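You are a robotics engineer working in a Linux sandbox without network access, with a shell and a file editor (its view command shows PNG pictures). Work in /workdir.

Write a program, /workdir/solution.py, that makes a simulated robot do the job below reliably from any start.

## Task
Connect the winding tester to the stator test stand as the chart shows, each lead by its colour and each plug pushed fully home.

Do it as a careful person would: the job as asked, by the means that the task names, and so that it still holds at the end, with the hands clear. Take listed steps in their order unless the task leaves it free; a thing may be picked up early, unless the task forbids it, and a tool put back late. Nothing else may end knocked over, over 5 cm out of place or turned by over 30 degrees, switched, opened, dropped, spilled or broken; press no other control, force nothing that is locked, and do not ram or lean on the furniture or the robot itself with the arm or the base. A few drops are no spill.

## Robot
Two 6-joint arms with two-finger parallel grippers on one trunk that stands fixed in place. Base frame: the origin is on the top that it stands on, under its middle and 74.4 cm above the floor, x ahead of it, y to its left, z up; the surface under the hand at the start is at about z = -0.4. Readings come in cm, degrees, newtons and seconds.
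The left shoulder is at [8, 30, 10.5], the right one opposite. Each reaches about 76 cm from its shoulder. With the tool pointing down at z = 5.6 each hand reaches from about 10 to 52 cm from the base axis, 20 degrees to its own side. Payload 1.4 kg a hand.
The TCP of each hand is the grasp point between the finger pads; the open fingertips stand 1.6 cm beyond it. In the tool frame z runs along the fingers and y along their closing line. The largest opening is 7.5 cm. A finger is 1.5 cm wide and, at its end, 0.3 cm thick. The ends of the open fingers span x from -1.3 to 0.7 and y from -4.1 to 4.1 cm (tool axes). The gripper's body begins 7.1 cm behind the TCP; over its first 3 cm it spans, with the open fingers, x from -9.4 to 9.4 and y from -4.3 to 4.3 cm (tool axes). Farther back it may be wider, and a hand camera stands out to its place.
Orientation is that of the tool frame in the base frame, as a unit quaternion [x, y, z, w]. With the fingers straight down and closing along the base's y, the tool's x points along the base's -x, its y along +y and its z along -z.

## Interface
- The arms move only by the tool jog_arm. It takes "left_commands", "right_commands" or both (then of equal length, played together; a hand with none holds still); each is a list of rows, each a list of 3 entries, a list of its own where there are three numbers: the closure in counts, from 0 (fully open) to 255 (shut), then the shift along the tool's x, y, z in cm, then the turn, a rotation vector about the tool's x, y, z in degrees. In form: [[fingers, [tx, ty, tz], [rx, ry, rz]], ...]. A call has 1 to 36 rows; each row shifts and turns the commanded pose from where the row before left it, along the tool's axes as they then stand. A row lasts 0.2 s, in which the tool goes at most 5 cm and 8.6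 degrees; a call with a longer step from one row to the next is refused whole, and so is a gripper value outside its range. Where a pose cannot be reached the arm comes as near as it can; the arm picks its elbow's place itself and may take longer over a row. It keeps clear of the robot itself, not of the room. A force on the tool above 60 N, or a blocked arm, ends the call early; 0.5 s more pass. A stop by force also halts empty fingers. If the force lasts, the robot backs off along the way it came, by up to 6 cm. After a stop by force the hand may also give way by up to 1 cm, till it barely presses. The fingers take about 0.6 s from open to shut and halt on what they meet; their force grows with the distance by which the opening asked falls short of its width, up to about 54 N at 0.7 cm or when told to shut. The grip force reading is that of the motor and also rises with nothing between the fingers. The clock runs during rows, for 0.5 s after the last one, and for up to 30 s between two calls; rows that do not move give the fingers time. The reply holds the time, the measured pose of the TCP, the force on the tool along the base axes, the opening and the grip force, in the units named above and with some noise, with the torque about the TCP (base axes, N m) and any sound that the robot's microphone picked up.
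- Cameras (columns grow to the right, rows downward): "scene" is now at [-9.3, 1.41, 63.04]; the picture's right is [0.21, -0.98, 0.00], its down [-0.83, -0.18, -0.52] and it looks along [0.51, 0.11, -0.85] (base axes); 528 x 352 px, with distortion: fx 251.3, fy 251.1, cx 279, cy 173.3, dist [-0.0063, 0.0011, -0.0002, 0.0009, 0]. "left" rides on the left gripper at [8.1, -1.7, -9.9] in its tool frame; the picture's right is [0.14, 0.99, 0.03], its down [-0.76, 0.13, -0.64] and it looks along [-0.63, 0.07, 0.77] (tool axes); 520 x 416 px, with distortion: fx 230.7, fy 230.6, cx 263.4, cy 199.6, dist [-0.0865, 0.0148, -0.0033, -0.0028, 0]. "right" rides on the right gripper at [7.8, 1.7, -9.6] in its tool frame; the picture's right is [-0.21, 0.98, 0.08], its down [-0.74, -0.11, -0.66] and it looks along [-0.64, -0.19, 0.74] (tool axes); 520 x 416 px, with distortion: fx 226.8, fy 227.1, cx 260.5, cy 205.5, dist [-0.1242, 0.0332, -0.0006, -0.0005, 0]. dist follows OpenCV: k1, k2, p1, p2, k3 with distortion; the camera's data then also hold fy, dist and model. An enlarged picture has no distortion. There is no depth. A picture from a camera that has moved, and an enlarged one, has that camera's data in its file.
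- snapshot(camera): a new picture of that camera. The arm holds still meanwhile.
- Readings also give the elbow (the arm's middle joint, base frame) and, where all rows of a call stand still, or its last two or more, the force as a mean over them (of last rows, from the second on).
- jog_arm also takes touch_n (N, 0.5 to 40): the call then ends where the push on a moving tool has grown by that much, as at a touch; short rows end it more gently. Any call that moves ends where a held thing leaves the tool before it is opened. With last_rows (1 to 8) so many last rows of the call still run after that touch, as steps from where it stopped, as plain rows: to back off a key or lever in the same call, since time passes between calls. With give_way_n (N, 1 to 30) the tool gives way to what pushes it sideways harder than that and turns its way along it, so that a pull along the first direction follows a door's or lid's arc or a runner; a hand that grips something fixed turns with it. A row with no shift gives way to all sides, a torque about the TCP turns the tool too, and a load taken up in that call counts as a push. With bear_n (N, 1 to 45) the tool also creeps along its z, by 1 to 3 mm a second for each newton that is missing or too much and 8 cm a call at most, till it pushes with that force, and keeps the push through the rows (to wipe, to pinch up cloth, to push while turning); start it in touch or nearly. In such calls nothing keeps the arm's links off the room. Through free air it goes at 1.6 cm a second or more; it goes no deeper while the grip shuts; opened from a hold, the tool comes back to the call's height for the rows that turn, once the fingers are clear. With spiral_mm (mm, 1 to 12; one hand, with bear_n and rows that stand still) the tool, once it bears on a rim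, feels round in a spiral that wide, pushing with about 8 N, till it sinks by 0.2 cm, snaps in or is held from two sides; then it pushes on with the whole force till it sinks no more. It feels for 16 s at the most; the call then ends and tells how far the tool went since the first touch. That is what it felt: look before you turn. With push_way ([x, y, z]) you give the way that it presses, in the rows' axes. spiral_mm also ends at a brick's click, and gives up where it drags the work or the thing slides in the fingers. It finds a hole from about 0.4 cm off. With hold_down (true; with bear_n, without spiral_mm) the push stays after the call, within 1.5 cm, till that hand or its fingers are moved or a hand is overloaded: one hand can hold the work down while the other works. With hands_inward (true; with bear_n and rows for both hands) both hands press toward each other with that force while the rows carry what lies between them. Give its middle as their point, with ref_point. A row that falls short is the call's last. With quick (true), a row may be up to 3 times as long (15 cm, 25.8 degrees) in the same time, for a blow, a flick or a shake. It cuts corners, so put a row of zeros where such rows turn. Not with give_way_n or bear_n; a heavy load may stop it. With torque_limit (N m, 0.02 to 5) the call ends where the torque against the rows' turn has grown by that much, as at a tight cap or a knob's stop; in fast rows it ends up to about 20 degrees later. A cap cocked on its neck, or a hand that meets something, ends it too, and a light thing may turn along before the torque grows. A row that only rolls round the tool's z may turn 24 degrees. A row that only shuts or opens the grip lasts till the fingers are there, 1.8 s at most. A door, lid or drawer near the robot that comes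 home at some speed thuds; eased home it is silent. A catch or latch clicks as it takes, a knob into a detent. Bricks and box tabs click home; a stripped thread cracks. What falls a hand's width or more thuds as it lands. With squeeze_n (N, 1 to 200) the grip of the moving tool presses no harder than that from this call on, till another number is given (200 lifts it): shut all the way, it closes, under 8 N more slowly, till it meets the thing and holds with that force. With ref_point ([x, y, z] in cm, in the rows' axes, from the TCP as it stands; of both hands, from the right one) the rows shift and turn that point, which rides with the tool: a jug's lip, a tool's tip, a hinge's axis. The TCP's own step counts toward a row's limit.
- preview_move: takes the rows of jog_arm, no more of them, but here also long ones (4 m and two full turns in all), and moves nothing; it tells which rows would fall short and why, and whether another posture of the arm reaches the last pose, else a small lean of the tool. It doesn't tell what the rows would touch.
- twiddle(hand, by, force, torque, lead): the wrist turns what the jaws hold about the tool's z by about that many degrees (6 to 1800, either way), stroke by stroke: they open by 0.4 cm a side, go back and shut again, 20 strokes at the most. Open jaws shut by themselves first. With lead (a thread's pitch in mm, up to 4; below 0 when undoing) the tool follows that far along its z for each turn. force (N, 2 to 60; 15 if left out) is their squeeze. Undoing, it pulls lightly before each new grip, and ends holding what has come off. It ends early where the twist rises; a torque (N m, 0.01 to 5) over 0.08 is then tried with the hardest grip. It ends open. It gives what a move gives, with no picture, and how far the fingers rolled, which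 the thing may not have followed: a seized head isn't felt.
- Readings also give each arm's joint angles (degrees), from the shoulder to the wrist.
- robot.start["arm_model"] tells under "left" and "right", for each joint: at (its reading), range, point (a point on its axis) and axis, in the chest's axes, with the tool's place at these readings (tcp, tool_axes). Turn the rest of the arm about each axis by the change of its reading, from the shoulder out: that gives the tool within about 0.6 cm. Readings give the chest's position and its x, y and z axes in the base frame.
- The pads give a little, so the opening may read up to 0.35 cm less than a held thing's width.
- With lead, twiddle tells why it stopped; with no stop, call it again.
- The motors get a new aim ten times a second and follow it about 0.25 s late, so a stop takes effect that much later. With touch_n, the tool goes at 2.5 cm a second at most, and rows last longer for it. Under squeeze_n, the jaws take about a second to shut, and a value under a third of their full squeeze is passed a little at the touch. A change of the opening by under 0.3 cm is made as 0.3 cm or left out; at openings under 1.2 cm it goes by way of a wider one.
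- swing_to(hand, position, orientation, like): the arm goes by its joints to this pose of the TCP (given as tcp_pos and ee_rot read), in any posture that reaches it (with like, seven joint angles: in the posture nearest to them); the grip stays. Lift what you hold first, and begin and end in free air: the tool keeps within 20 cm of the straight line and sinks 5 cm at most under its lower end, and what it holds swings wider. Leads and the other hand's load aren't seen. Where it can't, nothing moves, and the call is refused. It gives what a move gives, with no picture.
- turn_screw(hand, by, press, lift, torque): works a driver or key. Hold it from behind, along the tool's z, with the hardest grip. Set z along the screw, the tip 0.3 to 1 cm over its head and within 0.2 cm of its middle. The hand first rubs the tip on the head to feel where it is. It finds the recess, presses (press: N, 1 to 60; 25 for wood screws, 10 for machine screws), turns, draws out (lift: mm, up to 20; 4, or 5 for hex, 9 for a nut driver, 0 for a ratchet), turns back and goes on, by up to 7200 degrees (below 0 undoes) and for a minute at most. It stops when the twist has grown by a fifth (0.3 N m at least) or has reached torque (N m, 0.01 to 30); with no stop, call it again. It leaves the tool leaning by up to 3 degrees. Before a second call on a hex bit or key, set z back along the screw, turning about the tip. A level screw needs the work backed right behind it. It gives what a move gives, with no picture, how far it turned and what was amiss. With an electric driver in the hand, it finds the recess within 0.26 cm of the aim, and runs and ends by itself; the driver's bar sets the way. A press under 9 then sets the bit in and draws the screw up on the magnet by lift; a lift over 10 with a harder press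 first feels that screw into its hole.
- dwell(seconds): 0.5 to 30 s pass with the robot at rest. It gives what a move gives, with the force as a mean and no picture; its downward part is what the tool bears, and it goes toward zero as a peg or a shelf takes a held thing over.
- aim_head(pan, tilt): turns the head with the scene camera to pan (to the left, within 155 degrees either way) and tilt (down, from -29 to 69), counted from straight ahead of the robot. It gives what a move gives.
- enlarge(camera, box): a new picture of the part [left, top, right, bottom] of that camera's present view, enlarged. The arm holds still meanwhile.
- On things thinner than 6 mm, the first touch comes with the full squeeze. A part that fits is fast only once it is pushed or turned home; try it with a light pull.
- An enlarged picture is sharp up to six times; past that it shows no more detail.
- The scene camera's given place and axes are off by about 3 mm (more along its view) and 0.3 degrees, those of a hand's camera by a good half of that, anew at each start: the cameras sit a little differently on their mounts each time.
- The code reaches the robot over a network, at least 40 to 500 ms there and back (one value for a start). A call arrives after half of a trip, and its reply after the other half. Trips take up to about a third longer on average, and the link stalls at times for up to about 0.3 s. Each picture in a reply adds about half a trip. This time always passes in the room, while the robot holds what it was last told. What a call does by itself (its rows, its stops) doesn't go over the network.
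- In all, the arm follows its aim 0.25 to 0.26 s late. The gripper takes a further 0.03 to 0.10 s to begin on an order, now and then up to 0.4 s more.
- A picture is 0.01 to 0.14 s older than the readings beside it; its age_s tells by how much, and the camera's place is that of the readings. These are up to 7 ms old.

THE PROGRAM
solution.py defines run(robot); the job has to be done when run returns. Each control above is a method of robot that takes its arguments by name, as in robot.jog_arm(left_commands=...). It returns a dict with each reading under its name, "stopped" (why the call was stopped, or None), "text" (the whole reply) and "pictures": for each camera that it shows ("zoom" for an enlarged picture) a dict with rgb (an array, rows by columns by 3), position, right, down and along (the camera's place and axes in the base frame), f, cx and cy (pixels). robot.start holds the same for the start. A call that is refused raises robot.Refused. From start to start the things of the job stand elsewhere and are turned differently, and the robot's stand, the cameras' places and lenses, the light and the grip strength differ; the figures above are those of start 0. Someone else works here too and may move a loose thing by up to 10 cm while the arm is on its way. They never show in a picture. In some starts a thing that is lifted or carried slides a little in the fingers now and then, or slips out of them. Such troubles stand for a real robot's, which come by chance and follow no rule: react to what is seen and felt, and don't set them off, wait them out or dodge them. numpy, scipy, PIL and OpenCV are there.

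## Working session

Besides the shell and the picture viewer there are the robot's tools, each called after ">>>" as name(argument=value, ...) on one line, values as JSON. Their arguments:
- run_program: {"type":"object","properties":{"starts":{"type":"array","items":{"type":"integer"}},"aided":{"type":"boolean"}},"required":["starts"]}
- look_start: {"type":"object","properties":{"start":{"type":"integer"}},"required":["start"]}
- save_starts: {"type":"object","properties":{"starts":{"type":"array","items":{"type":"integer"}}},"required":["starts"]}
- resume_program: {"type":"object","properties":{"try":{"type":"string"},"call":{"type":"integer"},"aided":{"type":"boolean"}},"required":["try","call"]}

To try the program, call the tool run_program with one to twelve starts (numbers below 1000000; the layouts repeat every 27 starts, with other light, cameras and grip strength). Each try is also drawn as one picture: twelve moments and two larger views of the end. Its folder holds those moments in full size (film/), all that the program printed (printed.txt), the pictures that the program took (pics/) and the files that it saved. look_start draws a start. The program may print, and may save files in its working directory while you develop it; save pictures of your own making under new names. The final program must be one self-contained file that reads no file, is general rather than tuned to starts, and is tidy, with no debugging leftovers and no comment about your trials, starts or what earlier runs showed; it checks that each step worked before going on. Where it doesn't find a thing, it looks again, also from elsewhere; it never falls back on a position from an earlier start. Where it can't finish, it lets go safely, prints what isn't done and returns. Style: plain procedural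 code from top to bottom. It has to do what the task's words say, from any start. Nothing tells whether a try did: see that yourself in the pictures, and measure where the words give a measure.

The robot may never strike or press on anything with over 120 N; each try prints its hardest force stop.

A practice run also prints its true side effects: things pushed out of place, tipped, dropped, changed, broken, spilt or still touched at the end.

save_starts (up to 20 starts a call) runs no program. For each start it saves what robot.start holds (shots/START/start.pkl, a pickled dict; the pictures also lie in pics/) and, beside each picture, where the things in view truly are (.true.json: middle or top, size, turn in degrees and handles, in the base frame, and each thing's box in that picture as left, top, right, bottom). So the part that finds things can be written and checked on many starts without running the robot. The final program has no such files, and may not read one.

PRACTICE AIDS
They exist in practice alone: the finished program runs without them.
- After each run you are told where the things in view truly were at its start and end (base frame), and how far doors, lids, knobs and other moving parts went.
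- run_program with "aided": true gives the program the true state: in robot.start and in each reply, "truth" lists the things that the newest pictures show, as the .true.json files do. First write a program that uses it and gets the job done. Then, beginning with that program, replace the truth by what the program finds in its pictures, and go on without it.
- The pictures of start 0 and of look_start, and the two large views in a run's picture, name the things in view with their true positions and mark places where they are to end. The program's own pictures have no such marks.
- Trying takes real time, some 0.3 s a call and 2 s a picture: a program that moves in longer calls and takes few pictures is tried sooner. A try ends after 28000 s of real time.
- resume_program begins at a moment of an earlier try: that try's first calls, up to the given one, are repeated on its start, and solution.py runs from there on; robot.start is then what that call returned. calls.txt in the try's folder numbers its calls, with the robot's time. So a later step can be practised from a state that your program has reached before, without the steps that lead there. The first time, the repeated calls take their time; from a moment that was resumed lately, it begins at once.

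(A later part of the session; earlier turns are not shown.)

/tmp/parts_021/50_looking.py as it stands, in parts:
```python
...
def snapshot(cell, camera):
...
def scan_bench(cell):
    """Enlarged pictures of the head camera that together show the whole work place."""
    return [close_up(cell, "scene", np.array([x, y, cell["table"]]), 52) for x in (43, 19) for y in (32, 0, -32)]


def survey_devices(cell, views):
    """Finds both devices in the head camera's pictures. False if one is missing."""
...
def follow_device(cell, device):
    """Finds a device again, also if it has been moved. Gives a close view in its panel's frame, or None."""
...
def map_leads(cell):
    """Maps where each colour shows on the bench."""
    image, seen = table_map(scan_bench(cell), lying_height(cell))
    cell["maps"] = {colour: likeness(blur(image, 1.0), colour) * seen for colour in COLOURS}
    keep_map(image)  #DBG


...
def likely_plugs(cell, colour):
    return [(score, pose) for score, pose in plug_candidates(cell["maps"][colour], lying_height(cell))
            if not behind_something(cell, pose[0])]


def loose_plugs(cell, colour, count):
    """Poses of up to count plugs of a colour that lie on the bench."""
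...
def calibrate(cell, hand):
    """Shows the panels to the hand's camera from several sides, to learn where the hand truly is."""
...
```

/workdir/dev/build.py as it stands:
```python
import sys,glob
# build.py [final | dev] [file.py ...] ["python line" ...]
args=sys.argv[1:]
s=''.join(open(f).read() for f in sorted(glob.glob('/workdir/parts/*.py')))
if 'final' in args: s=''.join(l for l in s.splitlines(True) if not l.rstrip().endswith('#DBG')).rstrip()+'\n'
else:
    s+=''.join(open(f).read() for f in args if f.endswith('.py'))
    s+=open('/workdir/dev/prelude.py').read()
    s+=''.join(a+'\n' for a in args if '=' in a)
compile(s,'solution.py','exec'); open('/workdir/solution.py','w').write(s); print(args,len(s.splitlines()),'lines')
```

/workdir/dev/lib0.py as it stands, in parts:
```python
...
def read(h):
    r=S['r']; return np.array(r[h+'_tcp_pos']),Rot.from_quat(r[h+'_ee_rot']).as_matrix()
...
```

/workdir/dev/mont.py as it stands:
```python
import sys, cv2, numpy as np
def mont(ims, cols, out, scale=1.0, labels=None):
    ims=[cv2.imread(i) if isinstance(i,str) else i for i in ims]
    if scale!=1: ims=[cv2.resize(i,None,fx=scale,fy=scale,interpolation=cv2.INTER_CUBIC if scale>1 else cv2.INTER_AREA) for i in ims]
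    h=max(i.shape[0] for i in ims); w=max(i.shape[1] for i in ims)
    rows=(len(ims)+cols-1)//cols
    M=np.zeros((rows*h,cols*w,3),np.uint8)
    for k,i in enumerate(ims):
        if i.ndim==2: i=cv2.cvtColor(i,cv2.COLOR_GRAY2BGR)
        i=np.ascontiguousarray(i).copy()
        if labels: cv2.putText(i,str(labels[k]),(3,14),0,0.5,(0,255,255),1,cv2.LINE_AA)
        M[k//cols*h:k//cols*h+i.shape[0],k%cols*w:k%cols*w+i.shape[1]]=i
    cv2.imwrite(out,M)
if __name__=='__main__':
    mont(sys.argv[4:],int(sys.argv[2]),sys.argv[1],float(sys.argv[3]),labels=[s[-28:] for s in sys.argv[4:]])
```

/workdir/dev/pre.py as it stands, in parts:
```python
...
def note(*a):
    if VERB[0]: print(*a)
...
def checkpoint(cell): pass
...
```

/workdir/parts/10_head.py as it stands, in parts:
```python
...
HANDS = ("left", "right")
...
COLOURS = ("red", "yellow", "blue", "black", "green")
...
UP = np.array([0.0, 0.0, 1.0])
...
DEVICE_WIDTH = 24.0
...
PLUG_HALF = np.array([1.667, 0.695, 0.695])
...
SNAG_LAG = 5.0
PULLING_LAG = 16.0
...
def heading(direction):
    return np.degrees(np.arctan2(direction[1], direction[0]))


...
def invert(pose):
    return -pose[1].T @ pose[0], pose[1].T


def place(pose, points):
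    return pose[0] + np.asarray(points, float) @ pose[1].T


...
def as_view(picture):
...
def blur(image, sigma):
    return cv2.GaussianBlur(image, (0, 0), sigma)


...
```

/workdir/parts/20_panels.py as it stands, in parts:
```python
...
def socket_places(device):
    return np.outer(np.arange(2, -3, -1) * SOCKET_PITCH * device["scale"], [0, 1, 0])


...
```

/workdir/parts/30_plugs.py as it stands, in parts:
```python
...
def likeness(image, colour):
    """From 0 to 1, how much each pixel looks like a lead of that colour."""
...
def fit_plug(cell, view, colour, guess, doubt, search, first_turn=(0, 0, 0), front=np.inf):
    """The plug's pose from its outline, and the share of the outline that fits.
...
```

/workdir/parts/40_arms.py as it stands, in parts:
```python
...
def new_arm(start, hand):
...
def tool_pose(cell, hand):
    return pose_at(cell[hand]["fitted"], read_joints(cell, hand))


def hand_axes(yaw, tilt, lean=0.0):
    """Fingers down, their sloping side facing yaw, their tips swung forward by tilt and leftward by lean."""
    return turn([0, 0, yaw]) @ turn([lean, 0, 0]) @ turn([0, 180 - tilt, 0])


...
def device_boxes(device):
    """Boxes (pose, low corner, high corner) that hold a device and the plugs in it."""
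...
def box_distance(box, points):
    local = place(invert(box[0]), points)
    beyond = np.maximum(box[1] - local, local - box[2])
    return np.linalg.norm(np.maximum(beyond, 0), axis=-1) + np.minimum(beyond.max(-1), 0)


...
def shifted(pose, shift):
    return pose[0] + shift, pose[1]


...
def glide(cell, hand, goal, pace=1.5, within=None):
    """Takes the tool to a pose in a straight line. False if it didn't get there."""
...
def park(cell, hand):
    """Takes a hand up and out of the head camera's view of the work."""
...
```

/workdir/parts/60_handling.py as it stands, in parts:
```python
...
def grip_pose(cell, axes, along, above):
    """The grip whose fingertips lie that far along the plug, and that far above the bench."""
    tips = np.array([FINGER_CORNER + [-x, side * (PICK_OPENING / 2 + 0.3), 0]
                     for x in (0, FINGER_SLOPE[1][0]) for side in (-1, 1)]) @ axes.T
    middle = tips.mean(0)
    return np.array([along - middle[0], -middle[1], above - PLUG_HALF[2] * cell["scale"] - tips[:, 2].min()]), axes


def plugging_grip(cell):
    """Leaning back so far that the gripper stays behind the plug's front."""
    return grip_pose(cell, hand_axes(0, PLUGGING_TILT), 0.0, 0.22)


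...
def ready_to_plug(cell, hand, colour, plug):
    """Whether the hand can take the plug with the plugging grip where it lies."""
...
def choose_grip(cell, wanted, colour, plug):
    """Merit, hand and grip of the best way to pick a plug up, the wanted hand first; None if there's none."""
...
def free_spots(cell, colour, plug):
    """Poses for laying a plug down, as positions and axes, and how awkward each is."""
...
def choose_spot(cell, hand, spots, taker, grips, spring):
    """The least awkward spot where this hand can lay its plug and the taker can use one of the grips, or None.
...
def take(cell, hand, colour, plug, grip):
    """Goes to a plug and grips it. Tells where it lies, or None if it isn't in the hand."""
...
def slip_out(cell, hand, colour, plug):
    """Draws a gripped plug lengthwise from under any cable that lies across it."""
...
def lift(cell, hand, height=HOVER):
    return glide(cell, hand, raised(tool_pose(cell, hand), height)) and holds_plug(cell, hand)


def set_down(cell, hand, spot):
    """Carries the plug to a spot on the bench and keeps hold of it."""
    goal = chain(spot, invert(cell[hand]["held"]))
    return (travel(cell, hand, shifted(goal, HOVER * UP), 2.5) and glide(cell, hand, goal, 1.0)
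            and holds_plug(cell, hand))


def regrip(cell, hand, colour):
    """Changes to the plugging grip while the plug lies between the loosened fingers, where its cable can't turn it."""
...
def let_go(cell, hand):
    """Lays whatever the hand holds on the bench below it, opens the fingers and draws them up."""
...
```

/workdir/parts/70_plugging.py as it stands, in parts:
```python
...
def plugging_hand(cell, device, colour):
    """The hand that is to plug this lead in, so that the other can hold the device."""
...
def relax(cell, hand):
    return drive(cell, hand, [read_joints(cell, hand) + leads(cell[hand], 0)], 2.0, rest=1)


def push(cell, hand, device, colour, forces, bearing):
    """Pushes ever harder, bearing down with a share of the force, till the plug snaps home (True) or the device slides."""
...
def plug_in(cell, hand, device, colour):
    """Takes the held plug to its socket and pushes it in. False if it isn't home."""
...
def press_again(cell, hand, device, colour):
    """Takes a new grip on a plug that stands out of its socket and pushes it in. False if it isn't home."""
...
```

```bash
cd /workdir && cat > parts/90_job.py <<'EOF'
# ---------------------------------------------------------------- the job

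def standing_out(cell, device, colour, view):
    """How far a plug stands out of its socket in a view of the panel, or None if it isn't there."""
    home = socket_places(device)[device["sockets"][colour]] - [PLUG_HALF[0] * cell["scale"], 0, 0], np.eye(3)
    pose, quality = max((fit_plug(cell, view, colour, shifted(home, [-out, 0, 0]), [0.4, 0.03, 0.01, 8, 0.5, 0.5], 0.2,
                                  front=0.3) for out in (0.0, 0.5, 1.0)), key=lambda fit: fit[1])
    note("seat", device["kind"], colour, device["plugged"][colour], home[0][0] - pose[0][0], quality)  #DBG
    return home[0][0] - pose[0][0] if quality > 0.12 else None


def look_round(cell):
    """With the hands out of the way, sees where the devices and the leads now are."""
    for hand in HANDS:
        park(cell, hand)
    for device in cell["devices"].values():
        view = follow_device(cell, device)
        for colour, home in list(device["plugged"].items()) if view else ():
            out = standing_out(cell, device, colour, view)
            if out is None and not home:
                del device["plugged"][colour]
    map_leads(cell)


def open_devices(cell, colour):
    """The devices that still lack this lead, from left to right."""
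    return sorted((device for device in cell["devices"].values() if colour not in device["plugged"]),
                  key=lambda device: -device["pose"][0][1])


def unfinished(cell, colour):
    return [device for device in cell["devices"].values() if not device["plugged"].get(colour)]


def pinned_lead(cell):
    """Colour and plugs of a lead that runs under a device, and that device; None if there's none."""
    for colour, device in itertools.product(COLOURS, cell["devices"].values()):
        def runs_under(plugs):
            return len(plugs) == 2 and box_distance(
                device_boxes(device)[0], np.linspace(plugs[0][0], plugs[1][0], 200) + 3 * UP).min() < 0

        if runs_under([pose for _, pose in likely_plugs(cell, colour)[:2]]):
            plugs = loose_plugs(cell, colour, 2)
            if runs_under(plugs):
                return colour, plugs, device
    return None


def pull_free(cell, colour, plugs, device):
    """Peels a lead out from under the front of a device, by the plug that lies farthest back."""
    for plug in sorted(plugs, key=lambda plug: -place(invert(device["pose"]), plug[0])[0]):
        option = choose_grip(cell, HANDS[int(plug[0][1] < 0)], colour, plug)
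        if not option:
            continue
        _, hand, grip = option
        note("== FREE", colour, hand)  #DBG
        local = place(invert(device["pose"]), plug[0])
        if take(cell, hand, colour, plug, grip):
            corner = place(device["pose"], [0, -np.sign(local[1]) * DEVICE_WIDTH / 2, local[2]])
            positions, axes, cost = free_spots(cell, colour, plug)
            short = np.linalg.norm(plug[0] - corner) + 4 - np.linalg.norm(positions - corner, axis=1)
            ahead = place(invert(device["pose"]), positions)[:, 0] + 15
            spots = positions, axes, cost + np.maximum(short, 0) + np.maximum(ahead, 0)
            spot = choose_spot(cell, hand, spots, hand, [grip], 0)
            cell[hand]["most_lag"] = PULLING_LAG
            out = device["pose"][1] @ [min(-6 - local[0], 0), np.sign(local[1]), 1.8]
            if spot and glide(cell, hand, shifted(tool_pose(cell, hand), out)):
                set_down(cell, hand, spot)
            cell[hand]["most_lag"] = SNAG_LAG
            relax(cell, hand)
        let_go(cell, hand)
        return


def next_lead(cell, setbacks, layings):
    """The lead to go on with: a begun one first, then the one nearest to the devices."""
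    def rank(colour):
        count = len(open_devices(cell, colour))
        ahead = [max(place(invert(device["pose"]), pose[0])[0] for device in cell["devices"].values()) + pose[0][0]
                 for _, pose in likely_plugs(cell, colour)[:count]]
        return setbacks[colour] // 3, count, not layings[colour], -max(ahead, default=0)

    return min((colour for colour in COLOURS if unfinished(cell, colour) and setbacks[colour] < 9),
               key=rank, default=None)


def plan_end(cell, device, colour, plug):
    """Merit, picking hand, grip and plugging hand for one end of a lead. The grip is None for the plugging grip."""
    plugger = plugging_hand(cell, device, colour)
    if ready_to_plug(cell, plugger, colour, plug):
        return np.inf, plugger, None, plugger
    return *(choose_grip(cell, plugger, colour, plug) or (-np.inf, None, None)), plugger


def advance_lead(cell, colour, layings):
    """Plugs one end of a lead in, or lays it ready for that. False if neither came off."""
    for device in unfinished(cell, colour):
        if colour in device["plugged"]:
            return press_again(cell, plugging_hand(cell, device, colour), device, colour)
    devices = open_devices(cell, colour)
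    plugs = sorted(loose_plugs(cell, colour, len(devices)), key=lambda plug: -plug[0][1])
    if len(plugs) < len(devices):
        devices = [min(devices, key=lambda device: abs(device["pose"][0][1] - plug[0][1])) for plug in plugs]
    plans = [(*plan_end(cell, device, colour, plug), device, plug) for device, plug in zip(devices, plugs)]
    _, hand, grip, plugger, device, plug = max(plans, key=lambda plan: plan[0], default=[None] * 6)
    if not hand:
        note("!! no way", colour, len(plugs))  #DBG
        return False
    note("== PLUG", colour, device["kind"], hand, plugger, "direct" if not grip else "flip" if grip[1][1, 1] < 0 else "fwd")  #DBG
    done = False
    plug = take(cell, hand, colour, plug, grip or plugging_grip(cell))
    if plug:
        slip_out(cell, hand, colour, plug)
    ready = plug and lift(cell, hand)
    if ready and grip:
        spots = free_spots(cell, colour, plug)
        spot = hand == plugger and grip[1][1, 1] > 0 and choose_spot(cell, hand, spots, hand, [plugging_grip(cell)], 0)
        ready = spot and set_down(cell, hand, spot) and regrip(cell, hand, colour) and lift(cell, hand)
        if not spot:
            grips = [plugging_grip(cell), grip_pose(cell, hand_axes(0, 14), 0.0, 0.45)]
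            spring = np.sign(heading(plug[1][:, 0])) * min(20 + 12 * layings[colour], 50)
            spot = choose_spot(cell, hand, spots, plugger, grips, spring)
            layings[colour] += 1
            done = spot and set_down(cell, hand, spot) and layings[colour] < 3
            note("!! laid")  #DBG
    if ready:
        layings[colour] = 0
        done = plug_in(cell, hand, device, colour)
    let_go(cell, hand)
    return done


def learn_work_place(cell):
    """Finds the devices and learns where the hands truly are. False if that fails."""
    cell["devices"] = {}
    if not survey_devices(cell, scan_bench(cell)):
        return False
    cell["devices"]["tester"].update(sockets=dict(zip(COLOURS, range(5))))
    cell["devices"]["stand"].update(sockets=dict(zip(COLOURS, (1, 2, 3, 4, 0))))
    for hand in HANDS:
        cell[hand]["sightings"] = []
        calibrate(cell, hand)
        park(cell, hand)
    return True


def run(robot):
    cell = {"robot": robot, "reply": robot.start, "table": -0.55, "devices": {}, "snaps": 0,
            "lenses": {camera: as_view(picture) for camera, picture in robot.start["pictures"].items()}}
    for hand in HANDS:
        cell[hand] = new_arm(robot.start, hand)
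    for hand in HANDS:
        park(cell, hand)
    robot.aim_head(pan=0, tilt=55)
    snapshot(cell, "scene")
    learn_work_place(cell)
    for count in range(4):
        look_round(cell)
        pinned = pinned_lead(cell)
        if not pinned:
            break
        pull_free(cell, *pinned)
    if count:
        learn_work_place(cell)
    work(cell)


def work(cell):
    setbacks, layings = dict.fromkeys(COLOURS, 0), dict.fromkeys(COLOURS, 0)
    while True:
        if checkpoint(cell) or sum(setbacks.values()) > 6: break  #DBG
        look_round(cell)
        colour = next_lead(cell, setbacks, layings)
        if not colour:
            break
        if not advance_lead(cell, colour, layings):
            note("SETBACK", colour)  #DBG
            setbacks[colour] += 1


EOF
cat > dev/sum.py <<'EOF'
import sys,glob,re
for d in sorted(glob.glob(f'/workdir/runs/{sys.argv[1]}_start*'),key=lambda d:int(d.split('start')[1])):
    if sys.argv[2:] and d.split('start')[1] not in sys.argv[2:]: continue
    o=[]; nl=nf=0; last=None; dev={}; n=0
    for l in open(d+'/log.txt'):
        m=re.match(r'\[(\d+) (\d+)s\] (.*)',l)
        if not m:
            if 'Error' in l or 'Refused' in l: o.append(l.strip()[:120])
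            continue
        c,t,x=m.groups(); w=re.sub(r'[][(),]|array',' ',x).split()
        if not w: continue
        if w[0]=='==': o.append(f"| {c} "+(f"{w[2][:3]}>{w[3][0]} {w[4][0]}{w[5][0]}{w[6][:2]}" if w[1]=='PLUG' else ' '.join(w[1:]))); nl=nf=0; last=None
        elif w[0]=='line': nl+=1
        elif w[0]=='FED': nf+=w[-1]=='0.00'
        elif w[0]=='PUSH': last=w
        elif w[0]=='touch': o.append(f"hold@{last[3]}" if last else 'hold')
        elif w[0]=='SNAP': o.append(f"s{w[3]}")
        elif w[0]=='PLUGGED': n+=w[3]=='True'; o.append((f"f{nf}" if nf>2 else '')+(f" FALSE last@{last and last[3]}({last and last[4]})" if w[3]=='False' else ''))
        elif w[0]=='SETBACK': o.append(f'SETB'+(f'(l{nl}f{nf})' if nl else ''))
        elif w[0]=='TAKE': o.append(f'TF{w[2]}@{c}')
        elif w[0]=='follow' and w[1]!='FAILED': dev.setdefault(w[1][0],[]).append([float(v) for v in w[4:7]])
        elif w[0]=='SAYS' and 'snap' not in x and 'so far' not in x: o.append(f"<{c}:"+(re.sub(r'SAYS |.*\(row \d+: (the arm would )?|stopped in row \d+ \(\w+ hand\):|the force on the tool passed its','',x)[:36])+'>')
        elif w[0] in('NO','!!') or 'FAILED' in x: o.append(f'<{c}:'+re.sub(r'\.? +',' ',x[3:])[:40]+'>' if w[0]=='!!' else f'<{c}:{x[:14]}>')
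        elif w[0]=='END': o.append(f'END {c} {t}s')
    mv=' '.join(f"{k}:{v[-1][0]-v[0][0]:.1f},{v[-1][1]-v[0][1]:.1f},{v[-1][2]-v[0][2]:.0f}" for k,v in dev.items())
    print('##',d.split('start')[1],f'[{n}/10 {mv}]',' '.join(filter(None,o)))
EOF
python3 dev/build.py && cat > dev/g5.py <<'EOF'
exec(open('/workdir/dev/pre.py').read())
d='runs/022_start0'; cell=pickle.load(open(sorted(glob.glob(d+'/cell_*'),key=len)[0],'rb'))
im=cv2.imread(sorted(glob.glob(d+'/map_*'))[0])[...,::-1].astype(np.float32); cell['maps']={c:likeness(blur(im,1),c) for c in COLOURS}
for colour in COLOURS[:3]:
  for dev,plug in zip(open_devices(cell,colour),sorted([p for _,p in likely_plugs(cell,colour)[:2]],key=lambda p:-p[0][1])):
    VERB[0]=False; t=time.time(); m,hand,grip,plugger=plan_end(cell,dev,colour,plug); print(colour,plug[0],heading(plug[1][:,0]).round(),hand,plugger,grip and grip[1][1,1].round(),round(time.time()-t,1)); VERB[0]=True
    if grip:
        t=time.time(); cell[hand]['held']=invert(grip); sp=free_spots(cell,colour,plug); choose_spot(cell,hand,sp,plugger,[plugging_grip(cell)],0); cell[hand]['held']=None; print(round(time.time()-t,1))
print(pinned_lead(cell))
EOF
python3 dev/g5.py
```

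```text
[] 1675 lines
red [35.2  24.2   0.13] 90.0 left left 1.0 1.3
spot [36.   22.    0.13] 59.99999999999999 0.5281808229067794 1.0
0.3
red [ 27.   -25.2    0.13] -70.0 left left 1.0 0.5
spot [ 24.   -26.     0.13] -89.99999999999999 0.2138430843345166 1.0
0.3
yellow [23.4  35.6   0.13] 100.0 left left 1.0 1.3
spot [26.   36.    0.13] 89.99999999999999 0.185791361371739 1.0
0.3
yellow [ 22.4  -15.4    0.13] -80.0 right right 1.0 0.6
spot [24.    2.    0.13] -15.000000000000002 1.545771485102354 1.0
0.4
blue [43.4  34.8   0.13] 80.0 left left None 1.0
blue [ 38.   -16.4    0.13] -100.0 right right 1.0 0.5
spot [ 34.   -26.     0.13] -75.0 2.27200816470924 1.0
0.3
None
```

>>> run_program(starts=[0,1,3,6,11])

```text
start 0: the program ran to its end; ended at 1323 s after 860 calls; force stops 0; side effects: none; picture: runs/023_start0/film.png
truly, at the start (base frame, cm): red test lead middle [29.7, -1.5, -0.1]; red plug middle [34.5, 23.6, 0.3], turned -155.0 degrees; red plug middle [26.2, -25.6, 0.3], turned -178.0 degrees; yellow test lead middle [20.8, 9.6, -0.1]; yellow plug middle [22.6, 35.0, 0.3], turned -155.0 degrees; yellow plug middle [21.7, -16.2, 0.3], turned -84.0 degrees; blue test lead middle [39.2, 8.8, -0.1]; blue plug middle [42.8, 34.1, 0.3], turned -35.0 degrees; blue plug middle [36.9, -16.9, 0.3], turned -52.0 degrees; black test lead middle [24.5, 2.0, -0.1]; black plug middle [28.8, 26.2, 0.3], turned -85.0 degrees; black plug middle [13.9, -19.6, 0.3], turned -178.0 degrees; green test lead middle [34.1, -6.0, 0.0]; green plug middle [42.7, 18.6, 0.3], turned -144.0 degrees; green plug middle [28.9, -30.7, 0.3], turned -22.0 degrees; stator test stand middle [46.5, -19.6, 6.7], turned -96.0 degrees
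truly, at the end (base frame, cm): red test lead middle [35.7, 4.9, 1.4]; red plug middle [47.7, 21.8, 3.5], turned -99.0 degrees; red plug middle [39.4, -14.5, 3.5], turned -129.0 degrees; yellow test lead middle [33.5, 1.3, 2.3]; yellow plug middle [46.4, 17.7, 3.5], turned 57.0 degrees; yellow plug middle [38.9, -18.8, 3.5], turned 75.0 degrees; blue test lead middle [36.6, -4.3, 2.6]; blue plug middle [45.1, 13.6, 3.5], turned -104.0 degrees; blue plug middle [38.5, -23.0, 3.5], turned -105.0 degrees; black test lead middle [36.5, -9.9, 3.5]; black plug middle [43.8, 9.5, 3.5], turned -97.0 degrees; black plug middle [38.1, -27.3, 3.5], turned -89.0 degrees; green test lead middle [28.3, -1.0, 1.1]; green plug middle [42.5, 5.4, 3.5], turned -92.0 degrees; green plug middle [39.8, -10.3, 3.5], turned -59.0 degrees; phase separator middle [29.0, 53.9, 4.6], turned -98.0 degrees

start 1: the program ran to its end; ended at 425 s after 337 calls; force stops 0; side effects: none; picture: runs/023_start1/film.png
truly, at the start (base frame, cm): red test lead middle [35.3, 7.7, -0.4]; red plug middle [36.5, 33.3, -0.2], turned -39.0 degrees; red plug middle [37.6, -15.7, -0.1], turned -46.0 degrees; yellow test lead middle [25.4, -1.9, -0.6]; yellow plug middle [16.6, 21.2, -0.2], turned -30.0 degrees; yellow plug middle [27.9, -26.3, -0.2], turned -50.0 degrees; blue test lead middle [41.2, -7.3, -0.6]; blue plug middle [36.1, 18.2, -0.2], turned 6.0 degrees; blue plug middle [46.4, -32.9, -0.2], turned 7.0 degrees; black test lead middle [30.2, 6.0, -0.6]; black plug middle [21.3, 30.0, -0.2], turned -139.0 degrees; black plug middle [32.4, -18.8, -0.2], turned 83.0 degrees; green test lead middle [47.8, 3.7, -0.6]; green plug middle [50.2, 29.6, -0.2], turned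 81.0 degrees; green plug middle [45.6, -22.3, -0.2], turned 66.0 degrees; winding tester middle [48.3, 10.4, 4.8], turned -83.0 degrees
truly, at the end (base frame, cm): red test lead middle [25.5, 11.9, -0.3]; red plug middle [27.8, 37.0, -0.2], turned 60.0 degrees; red plug middle [24.5, -11.3, -0.2], turned -124.0 degrees; yellow test lead middle [25.4, -1.9, -0.6]; yellow plug middle [16.6, 21.2, -0.2], turned -30.0 degrees; yellow plug middle [27.9, -26.3, -0.2], turned -50.0 degrees; blue test lead middle [37.7, -5.6, 0.0]; blue plug middle [27.0, 15.9, -0.2], turned 42.0 degrees; blue plug middle [48.8, -19.9, 2.9], turned 169.0 degrees; black test lead middle [30.1, 6.1, -0.6]; black plug middle [21.3, 30.0, -0.2], turned 141.0 degrees; black plug middle [32.4, -18.8, -0.2], turned 7.0 degrees; green test lead middle [37.0, 15.7, -0.5]; green plug middle [21.7, 34.6, 0.1], turned 13.0 degrees; green plug middle [46.9, -7.9, -0.2], turned -174.0 degrees; phase separator middle [21.1, 50.3, 4.1], turned -81.0 degrees

start 3: the program ran to its end; ended at 1294 s after 936 calls; force stops 0; side effects: the hand isn't clear of yellow test lead b; picture: runs/023_start3/film.png
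truly, at the start (base frame, cm): red test lead middle [22.4, -11.4, 0.2]; red plug middle [30.1, 12.8, 0.6], turned 178.0 degrees; red plug middle [27.6, -33.6, 0.6], turned -178.0 degrees; yellow test lead middle [16.5, -14.5, 0.4]; yellow plug middle [11.5, 10.0, 0.6], turned 25.0 degrees; blue test lead middle [43.9, -17.8, 0.2]; blue plug middle [40.7, 8.2, 0.6], turned 117.0 degrees; blue plug middle [47.2, -43.8, 0.6], turned 76.0 degrees; black test lead middle [19.1, -3.2, 0.2]; black plug middle [20.1, 22.6, 0.6], turned -177.0 degrees; black plug middle [18.2, -28.5, 0.6], turned -142.0 degrees; green test lead middle [35.4, -5.0, 0.2]; green plug middle [39.3, 19.5, 0.6], turned 66.0 degrees; green plug middle [32.6, -30.0, 0.6], turned -43.0 degrees; stator test stand middle [47.5, -24.1, 7.3], turned -89.0 degrees; phase separator middle [27.6, 44.3, 4.5], turned -91.0 degrees
truly, at the end (base frame, cm): red test lead middle [30.1, -3.7, 1.4]; red plug middle [42.3, 11.9, 3.8], turned -67.0 degrees; red plug middle [39.3, -20.3, 4.2], turned -63.0 degrees; yellow test lead middle [29.5, -7.9, 1.6]; yellow plug middle [42.4, 7.6, 3.8], turned 42.0 degrees; yellow plug middle [38.2, -24.6, 3.3], turned 179.0 degrees; blue test lead middle [39.0, -15.9, 0.2]; blue plug middle [40.7, 7.9, 0.6], turned 36.0 degrees; blue plug middle [37.4, -31.9, 0.8], turned -82.0 degrees; black test lead middle [30.3, -16.7, 2.0]; black plug middle [42.5, -1.1, 3.8], turned -74.0 degrees; black plug middle [39.9, -33.2, 4.1], turned 42.0 degrees; green test lead middle [28.4, -8.3, 1.5]; green plug middle [42.6, -5.4, 3.8], turned -66.0 degrees; green plug middle [39.1, -16.0, 4.3], turned -24.0 degrees; stator test stand middle [47.2, -24.3, 7.3], turned -87.0 degrees

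start 6: the program ran to its end; ended at 1292 s after 863 calls; force stops 0; side effects: none; picture: runs/023_start6/film.png
truly, at the start (base frame, cm): red test lead middle [29.5, -15.1, -0.4]; red plug middle [30.2, 11.0, -0.2], turned -136.0 degrees; red plug middle [28.2, -41.2, -0.2], turned 4.0 degrees; yellow test lead middle [15.1, -3.3, -0.6]; yellow plug middle [13.7, 20.4, -0.2], turned -57.0 degrees; yellow plug middle [15.2, -26.9, -0.2], turned -55.0 degrees; blue test lead middle [37.9, -7.1, -0.6]; blue plug middle [39.7, 19.0, -0.2], turned -160.0 degrees; blue plug middle [36.3, -33.1, -0.2], turned -9.0 degrees; black test lead middle [25.9, -7.1, -0.6]; black plug middle [20.4, 16.4, -0.2], turned 177.0 degrees; black plug middle [25.5, -29.0, -0.2], turned 17.0 degrees; green test lead middle [27.2, -6.6, -0.2]; green plug middle [25.4, 17.8, -0.2], turned -93.0 degrees; green plug middle [30.9, -29.9, -0.2], turned -150.0 degrees; stator test stand middle [47.0, -24.9, 6.2], turned -87.0 degrees
truly, at the end (base frame, cm): red test lead middle [33.1, -6.3, 1.1]; red plug middle [45.3, 11.3, 3.0], turned -87.0 degrees; red plug middle [41.3, -20.3, 3.0], turned -100.0 degrees; yellow test lead middle [15.1, -3.3, -0.6]; yellow plug middle [13.7, 20.5, -0.2], turned -56.0 degrees; yellow plug middle [15.2, -27.0, -0.2], turned -55.0 degrees; blue test lead middle [32.2, -12.3, 0.5]; blue plug middle [45.6, 2.8, 3.0], turned -64.0 degrees; blue plug middle [41.0, -28.8, 3.0], turned 101.0 degrees; black test lead middle [32.8, -16.0, 0.9]; black plug middle [45.7, -1.5, 3.0], turned -54.0 degrees; black plug middle [40.8, -33.0, 3.0], turned 137.0 degrees; green test lead middle [30.6, -9.9, 1.0]; green plug middle [46.0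, -5.7, 3.0], turned 67.0 degrees; green plug middle [41.5, -16.1, 3.0], turned 104.0 degrees; phase separator middle [16.7, 43.8, 3.9], turned -93.0 degrees

start 11: the program ran to its end; ended at 1475 s after 1065 calls; force stops 0; side effects: none; picture: runs/023_start11/film.png
truly, at the start (base frame, cm): red test lead middle [30.3, 10.3, 0.2]; red plug middle [32.5, 36.1, 0.2], turned -110.0 degrees; red plug middle [28.4, -15.6, 0.2], turned -76.0 degrees; yellow test lead middle [20.5, 9.0, -0.1]; yellow plug middle [20.8, 30.9, 0.2], turned -46.0 degrees; yellow plug middle [9.5, -12.6, 0.2], turned -156.0 degrees; blue test lead middle [33.7, 17.7, 0.0]; blue plug middle [27.3, 39.9, 0.2], turned -21.0 degrees; blue plug middle [34.7, -4.5, 0.2], turned 103.0 degrees; black test lead middle [24.1, 18.5, -0.2]; black plug middle [23.3, -7.5, 0.2], turned -67.0 degrees; green test lead middle [30.0, 2.0, 0.2]; green plug middle [39.5, 25.0, 0.2], turned 173.0 degrees; green plug middle [24.2, -22.2, 0.2], turned -31.0 degrees; winding tester middle [50.8, 16.8, 4.8], turned -93.0 degrees; stator test stand middle [47.4, -13.2, 6.4], turned -77.0 degrees
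truly, at the end (base frame, cm): red test lead middle [30.6, 7.2, 0.9]; red plug middle [43.9, 25.5, 3.3], turned -87.0 degrees; red plug middle [31.8, -10.6, 1.3], turned -90.0 degrees; yellow test lead middle [32.6, 2.5, 2.0]; yellow plug middle [43.7, 21.3, 3.3], turned -75.0 degrees; yellow plug middle [40.2, -14.8, 3.3], turned -142.0 degrees; blue test lead middle [34.0, 0.2, 1.5]; blue plug middle [43.5, 17.1, 3.3], turned -84.0 degrees; blue plug middle [41.1, -18.8, 3.3], turned -78.0 degrees; black test lead middle [32.8, -5.6, 1.9]; black plug middle [43.3, 13.0, 3.3], turned -85.0 degrees; black plug middle [42.0, -22.9, 3.3], turned -89.0 degrees; green test lead middle [30.6, -0.4, 0.9]; green plug middle [43.1, 8.8, 3.3], turned -71.0 degrees; green plug middle [38.4, -6.7, 3.3], turned -85.0 degrees; stator test stand middle [47.4, -13.2, 6.4], turned -77.0 degrees
```

```bash
cd /workdir; python3 dev/sum.py 023
```

```text
## 0 [10/10 t:0.0,-0.0,0 s:0.0,0.0,0] | 56 gre>t llfw s16 | 136 gre>s llfw SETB | 160 gre>s lldi <173:SNAG [ 0 3 -5 4 0 0.]> SETB | 188 gre>s lldi s18 | 256 blu>t lldi s6 | 311 blu>s rrfw s10 | 380 red>s lldi s6 | 436 red>t llfw s8 | 509 bla>t llfw s8 | 576 bla>s lrfw <581:meet the robot's body; short by 0.8 > <583:meet the robot's body; short by 0.4 > SETB | 596 bla>s lrfw <599:meet the robot's body; short by 1.0 > TFunseen@599 SETB | 611 bla>s lrfw <630:laid> | 644 bla>s rrdi s18 | 709 yel>t llfw s10 | 783 yel>s rrfw s6 END 860 1318s
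## 1 [1/10 s:0.0,0.0,0 t:-10.6,8.0,37] | 48 FREE green left <104:follow FAILED > | 148 gre>s llfw TF0.00@159 SETB | 172 gre>t lrfw <185:SNAG [-1 -4 -3 6 2 -2.]> SETB | 201 gre>t lrfw <213:SNAG [-1 -4 -3 6 1 -2.]> SETB | 229 blu>s rrdi s10 <284:no way blue 1> SETB(l2f1) <293:no way blue 1> SETB(l2f1) <302:no way blue 1> SETB(l2f1) | 312 red>s rrfw <321:slip -3.50> SETB END 337 424s
## 3 [7/10 t:0.0,0.0,0 s:-0.3,-0.3,1] | 48 FREE blue right | 125 blu>s rrfw TF1.61@133 SETB | 146 blu>s rrfw TF1.61@157 SETB | 170 blu>s rrfw <177:slip 3.40> <179:SNAG [-2 1 -0 1 5 -2.]> hold@24 <260: the arm was blocked; the commanded >  FALSE last@28(1.36) SETB(l4f1) | 282 gre>t rrdi s16 | 345 gre>s rrfw <355:slip 6.00> s8 | 414 red>s rrdi s8 | 463 red>t llfw s8 | 534 bla>t rrdi s6 | 587 bla>s rrfw s8 | 665 yel>t llfl <687:laid> | 706 yel>t llfw SETB | 741 yel>t llfw s6 | 802 yel>s rrfw hold@24 <891: the arm was blocked; the commanded >  FALSE last@28(0.47) SETB(l3f1) | 917 yel>s rrfw TFunseen@919 SETB | 934 yel>s rrfw TFunseen@936 SETB END 936 1294s
## 6 [8/10 t:2.8,-0.2,3 s:1.7,0.6,-5] | 56 blu>s rrfw s16 | 128 blu>t rrdi s24 | 199 red>s rrdi <255:slid 18 0.40> hold@18 <264:slid 20 0.40>  FALSE last@20(0.86) SETB(l4f1) | 282 red>s rrdi <326:slid 16 0.50> hold@16 s16 | 357 red>t llfw s22 | 437 gre>t rrdi s22 | 517 gre>s rrdi <559:slid 14 0.60> hold@14 s14 | 591 bla>t rrdi hold@24 <660:slid 18 2.30>  FALSE last@18(1.45) SETB(l4f1) | 676 AGAIN black tester <692:slid 6 0.30> hold@6 s12 | 719 bla>s rrdi <762:slid 12 0.30> hold@12 s14 | 796 yel>t llfw <799:meet the robot's body; short by 0.9 > TFunseen@799 SETB | 812 yel>t llfw <815:meet the robot's body; short by 1.5 > TFunseen@815 SETB | 828 yel>t llfw <831:meet the robot's body; short by 0.9 > TFunseen@831 SETB | 844 yel>t llfw <847:meet the robot's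 body; short by 1.0 > TFunseen@847 SETB | 860 yel>t llfw <863:meet the robot's body; short by 1.4 > TFunseen@863 SETB END 863 1292s
## 11 [9/10 t:0.0,0.0,0 s:0.0,0.0,-0] | 56 gre>t lldi s4 | 109 gre>s rrfw s4 | 189 red>t lldi s6 | 242 red>s rrfw SETB(l15f10) | 367 red>s rrfw <377:slip 4.00> TF0.00@394 SETB | 406 red>s rrfw SETB(l17f10) | 518 blu>t lldi s6 | 571 blu>s rrfl <591:laid> | 605 blu>s rrfw s4 | 671 bla>t lldi s6 | 722 bla>s rrfl <732:slip -3.10> <743:laid> | 757 bla>s rrfw s6 | 826 yel>t llfw s6 | 895 yel>s rrfl <917:laid> | 931 yel>s rrfw s4 | 1012 red>s rrfw TFunseen@1014 SETB | 1029 red>s rrfw TFunseen@1031 SETB | 1046 red>s rrfw TFunseen@1048 SETB | 1063 red>s rrfw TFunseen@1065 SETB END 1065 1475s
```

```bash
cd /workdir && (git init -q . 2>/dev/null; printf 'runs\nshots\nview\npics\nstart0\n*.pkl\n' > .gitignore; git add -A >/dev/null 2>&1; git -c user.name=a -c user.email=a@b commit -qm run023 && echo committed) ; cat > dev/push.py <<'EOF'
import sys,re
# push.py run start:lo-hi ...
for a in sys.argv[2:]:
    s,r=a.split(':'); lo,hi=map(int,r.split('-')); o=[]
    for l in open(f'/workdir/runs/{sys.argv[1]}_start{s}/log.txt'):
        m=re.match(r'\[(\d+) (\d+)s\] (.*)',l)
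        if not m or not lo<=int(m[1])<=hi: continue
        w=re.sub(r'[][(),]|array',' ',m[3]).split()
        if w[0]=='held': o.append(f"\n{s}:{m[1]} held {','.join(w[2:5])} q{w[5]}")
        elif w[0]=='pitch': o.append(f"pitch{w[1]}/{w[2]}")
        elif w[0]=='FED': o.append(f"F({','.join(w[8:11])})")
        elif w[0]=='PUSH': o.append(f"{w[3]}:({w[4]},{w[6]} p{w[11]} y{w[12]})")
        elif w[0] in('touch','press','after'): o.append(w[0]+'('+','.join(w[1:4])+')')
        elif w[0] in('SNAP','!!'): o.append(' '.join(w[:4]))
    print(re.sub(r'\b0\.(\d)',r'.\1',' '.join(o)))
EOF
python3 dev/push.py 023 0:56-130 0:188-250 0:644-700 6:199-275 6:591-712 3:170-275 3:802-910 11:242-360
```

```text
0:92 held -.13,.13,-.01 q0.79 pitch0.70/10.94 F(.21,.02,.04) F(.38,.03,.04) 4:(.42,.03 p0.6 y-1.2) 6:(.89,.04 p-0. y-1.) 8:(1.04,.03 p0.6 y-1.2) 10:(1.08,.01 p0.5 y-1.) 12:(1.12,-.01 p0.5 y-.7) 14:(1.31,-0. p0.3 y-.6) 16:(1.56,-0. p0.1 y-.4) SNAP green tester 16

0:208 held -.13,.13,-.11 q0.57 pitch4.80/6.20 F(.05,.01,.08) F(.13,.03,.06) F(.16,.03,.05) 4:(.17,.05 p-.3 y-1.) 6:(.19,.05 p0.2 y-1.1) 8:(.24,.05 p0.2 y-1.) 10:(.86,.05 p-.6 y-.4) 12:(.9,.05 p0.4 y-.6) 14:(.93,.05 p0.5 y-.7) 16:(1.15,.04 p0.1 y-.7) 18:(1.38,.04 p0.3 y-.1) SNAP green stand 18

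0:663 held -.04,-.07,-0. q0.80 pitch1.10/7.01 F(.33,.02,.05) 4:(.52,.03 p0.2 y0.1) 6:(1.06,.03 p-.6 y-.1) 8:(1.12,.02 p0.6 y0.3) 10:(1.15,-.01 p0.8 y0.3) 12:(1.18,-.02 p0.6 y0.4) 14:(1.22,-.03 p0.7 y0.3) 16:(1.26,-.04 p0.6 y0.3) 18:(1.67,-.03 p-.3 y-.2) SNAP black stand 18

6:221 held -1.14,-.03,.26 q0.78 pitch1.00/11.47 F(-.04,0.,-.06) F(-.05,-0.,-.06) F(-.05,-0.,-.07) 4:(-.05,-.07 p0.3 y0.4) 6:(-.05,-.07 p0.2 y0.3) 8:(-.05,-.09 p0.7 y0.1) 10:(-.06,-.35 p0.5 y0.2) 12:(-.03,-.97 p0.4 y0.1) 14:(.16,-1.91 p0.8 y0.2) 16:(.42,-2.48 p0.8 y-.1) 18:(.8,-2.32 p-1.1 y1.3) !! slid 18 .40 touch(.26,-.55,.31) press(-2.05,-1.47,-1.01) 18:(.83,-2.38 p-.6 y1.3) 20:(.86,-2.42 p-.3 y2.3) !! slid 20 .40 after(-1.83,-1.39,-.99)

6:616 held .13,-.06,-.02 q0.68 pitch2.20/2.41 F(-.01,-.08,.18) F(.36,-.04,.07) 4:(.37,.06 p0.4 y0.2) 6:(.4,.06 p0.1 y0.4) 8:(.44,.06 p0.3 y0.) 10:(.47,.05 p0.1 y0.2) 12:(1.01,0. p-.3 y-.3) 14:(1.06,-.02 p0.2 y0.4) 16:(1.08,-.09 p0.6 y0.4) 18:(1.12,-.09 p0.6 y0.3) 20:(1.16,-.09 p0.5 y0.3) 22:(1.19,-.1 p0.7 y0.3) 24:(1.37,-.1 p0.5 y0.2) touch(.31,-.34,.01) press(-2.6,-.19,-.81) 18:(1.45,.09 p-2.7 y-2.2) !! slid 18 2.30 after(-2.98,-.29,-.88) 4:(1.,-0. p0.6 y0.2) 6:(1.03,-.02 p0.2 y-.4) !! slid 6 .30 touch(.13,-.39,.02) press(-2.54,-.48,-.95) 10:(1.04,-.01 p-.1 y-.2) 12:(1.06,-.01 p-.6 y-.3) SNAP black tester 12 after(-2.99,-.49,-.91)
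!! slip 3.40 !! SNAG -2. 1. 
3:204 held 1.11,-.26,-.03 q0.66 pitch3.70/4.10 F(.23,.05,-.02) F(.7,.08,-.11) 4:(.9,-.86 p-2.9 y0.2) 6:(.8,-1.93 p4.8 y0.4) 8:(1.04,-2.27 p-4. y0.5) 10:(1.13,-2.42 p0.4 y0.4) 12:(1.13,-2.49 p0.5 y0.4) 14:(1.15,-2.58 p0.6 y0.5) 16:(1.16,-2.66 p0.5 y0.5) 18:(1.18,-2.75 p0.4 y0.6) 20:(1.24,-2.83 p0.2 y0.4) 22:(1.27,-2.91 p0.5 y0.6) 24:(1.29,-2.95 p0.3 y0.6) touch(.23,-.35,.36) press(-.5,-.66,-.55) 18:(1.29,-2.98 p0.4 y0.4) 20:(1.31,-2.99 p0.4 y0.5) 22:(1.32,-3.01 p0.6 y0.5) 24:(1.34,-3.02 p0.6 y0.6) 26:(1.35,-3.03 p0.6 y0.6) 28:(1.36,-3.04 p0.6 y0.7) after(-.1,-.54,.36)

3:836 held .38,-.2,-.03 q0.54 pitch1.00/11.43 F(-.06,-.11,.03) F(-.06,-.1,.03) F(-.06,-.1,.02) 4:(-.06,.01 p0.4 y-.2) 6:(-.06,0. p0.2 y-.1) 8:(-.06,-.01 p0.3 y-.1) 10:(-.06,-.02 p0.4 y0.) 12:(-.05,-.03 p0.7 y0.) 14:(-.08,-.09 p-.2 y-0.) 16:(-.08,-.11 p0.5 y-0.) 18:(-.07,-.14 p0.1 y0.1) 20:(-.07,-.19 p0.3 y0.1) 22:(-.05,-.51 p0.1 y0.1) 24:(-0.,-1.43 p1. y0.2) touch(.65,-.43,.26) press(-.85,-1.3,-.75) 18:(.3,-1.33 p-.8 y0.2) 20:(.32,-1.54 p0.5 y0.2) 22:(.35,-1.62 p0.4 y0.3) 24:(.39,-1.74 p0.4 y0.2) 26:(.42,-1.85 p0.3 y0.4) 28:(.47,-2.01 p0.5 y0.5) after(-.69,-1.38,.2)

11:280 held -.05,-.15,.01 q0.56 pitch-.10/.45 F(-.03,.11,-.19) F(-.05,.11,-.72) F(-.04,.19,-.46) F(-.04,.11,-.23) F(-.05,.12,-.71) F(-.05,.1,-.22) F(-.06,.06,-.37) F(-.06,.06,-.3) F(-.05,.14,-.24) F(-.06,.17,-.67) F(-.07,-.05,-.26) F(-.05,.01,.09) F(-.07,.01,-.42) F(-.08,-.02,-.39) F(-.06,-.01,-.98)bash: git: command not found
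```

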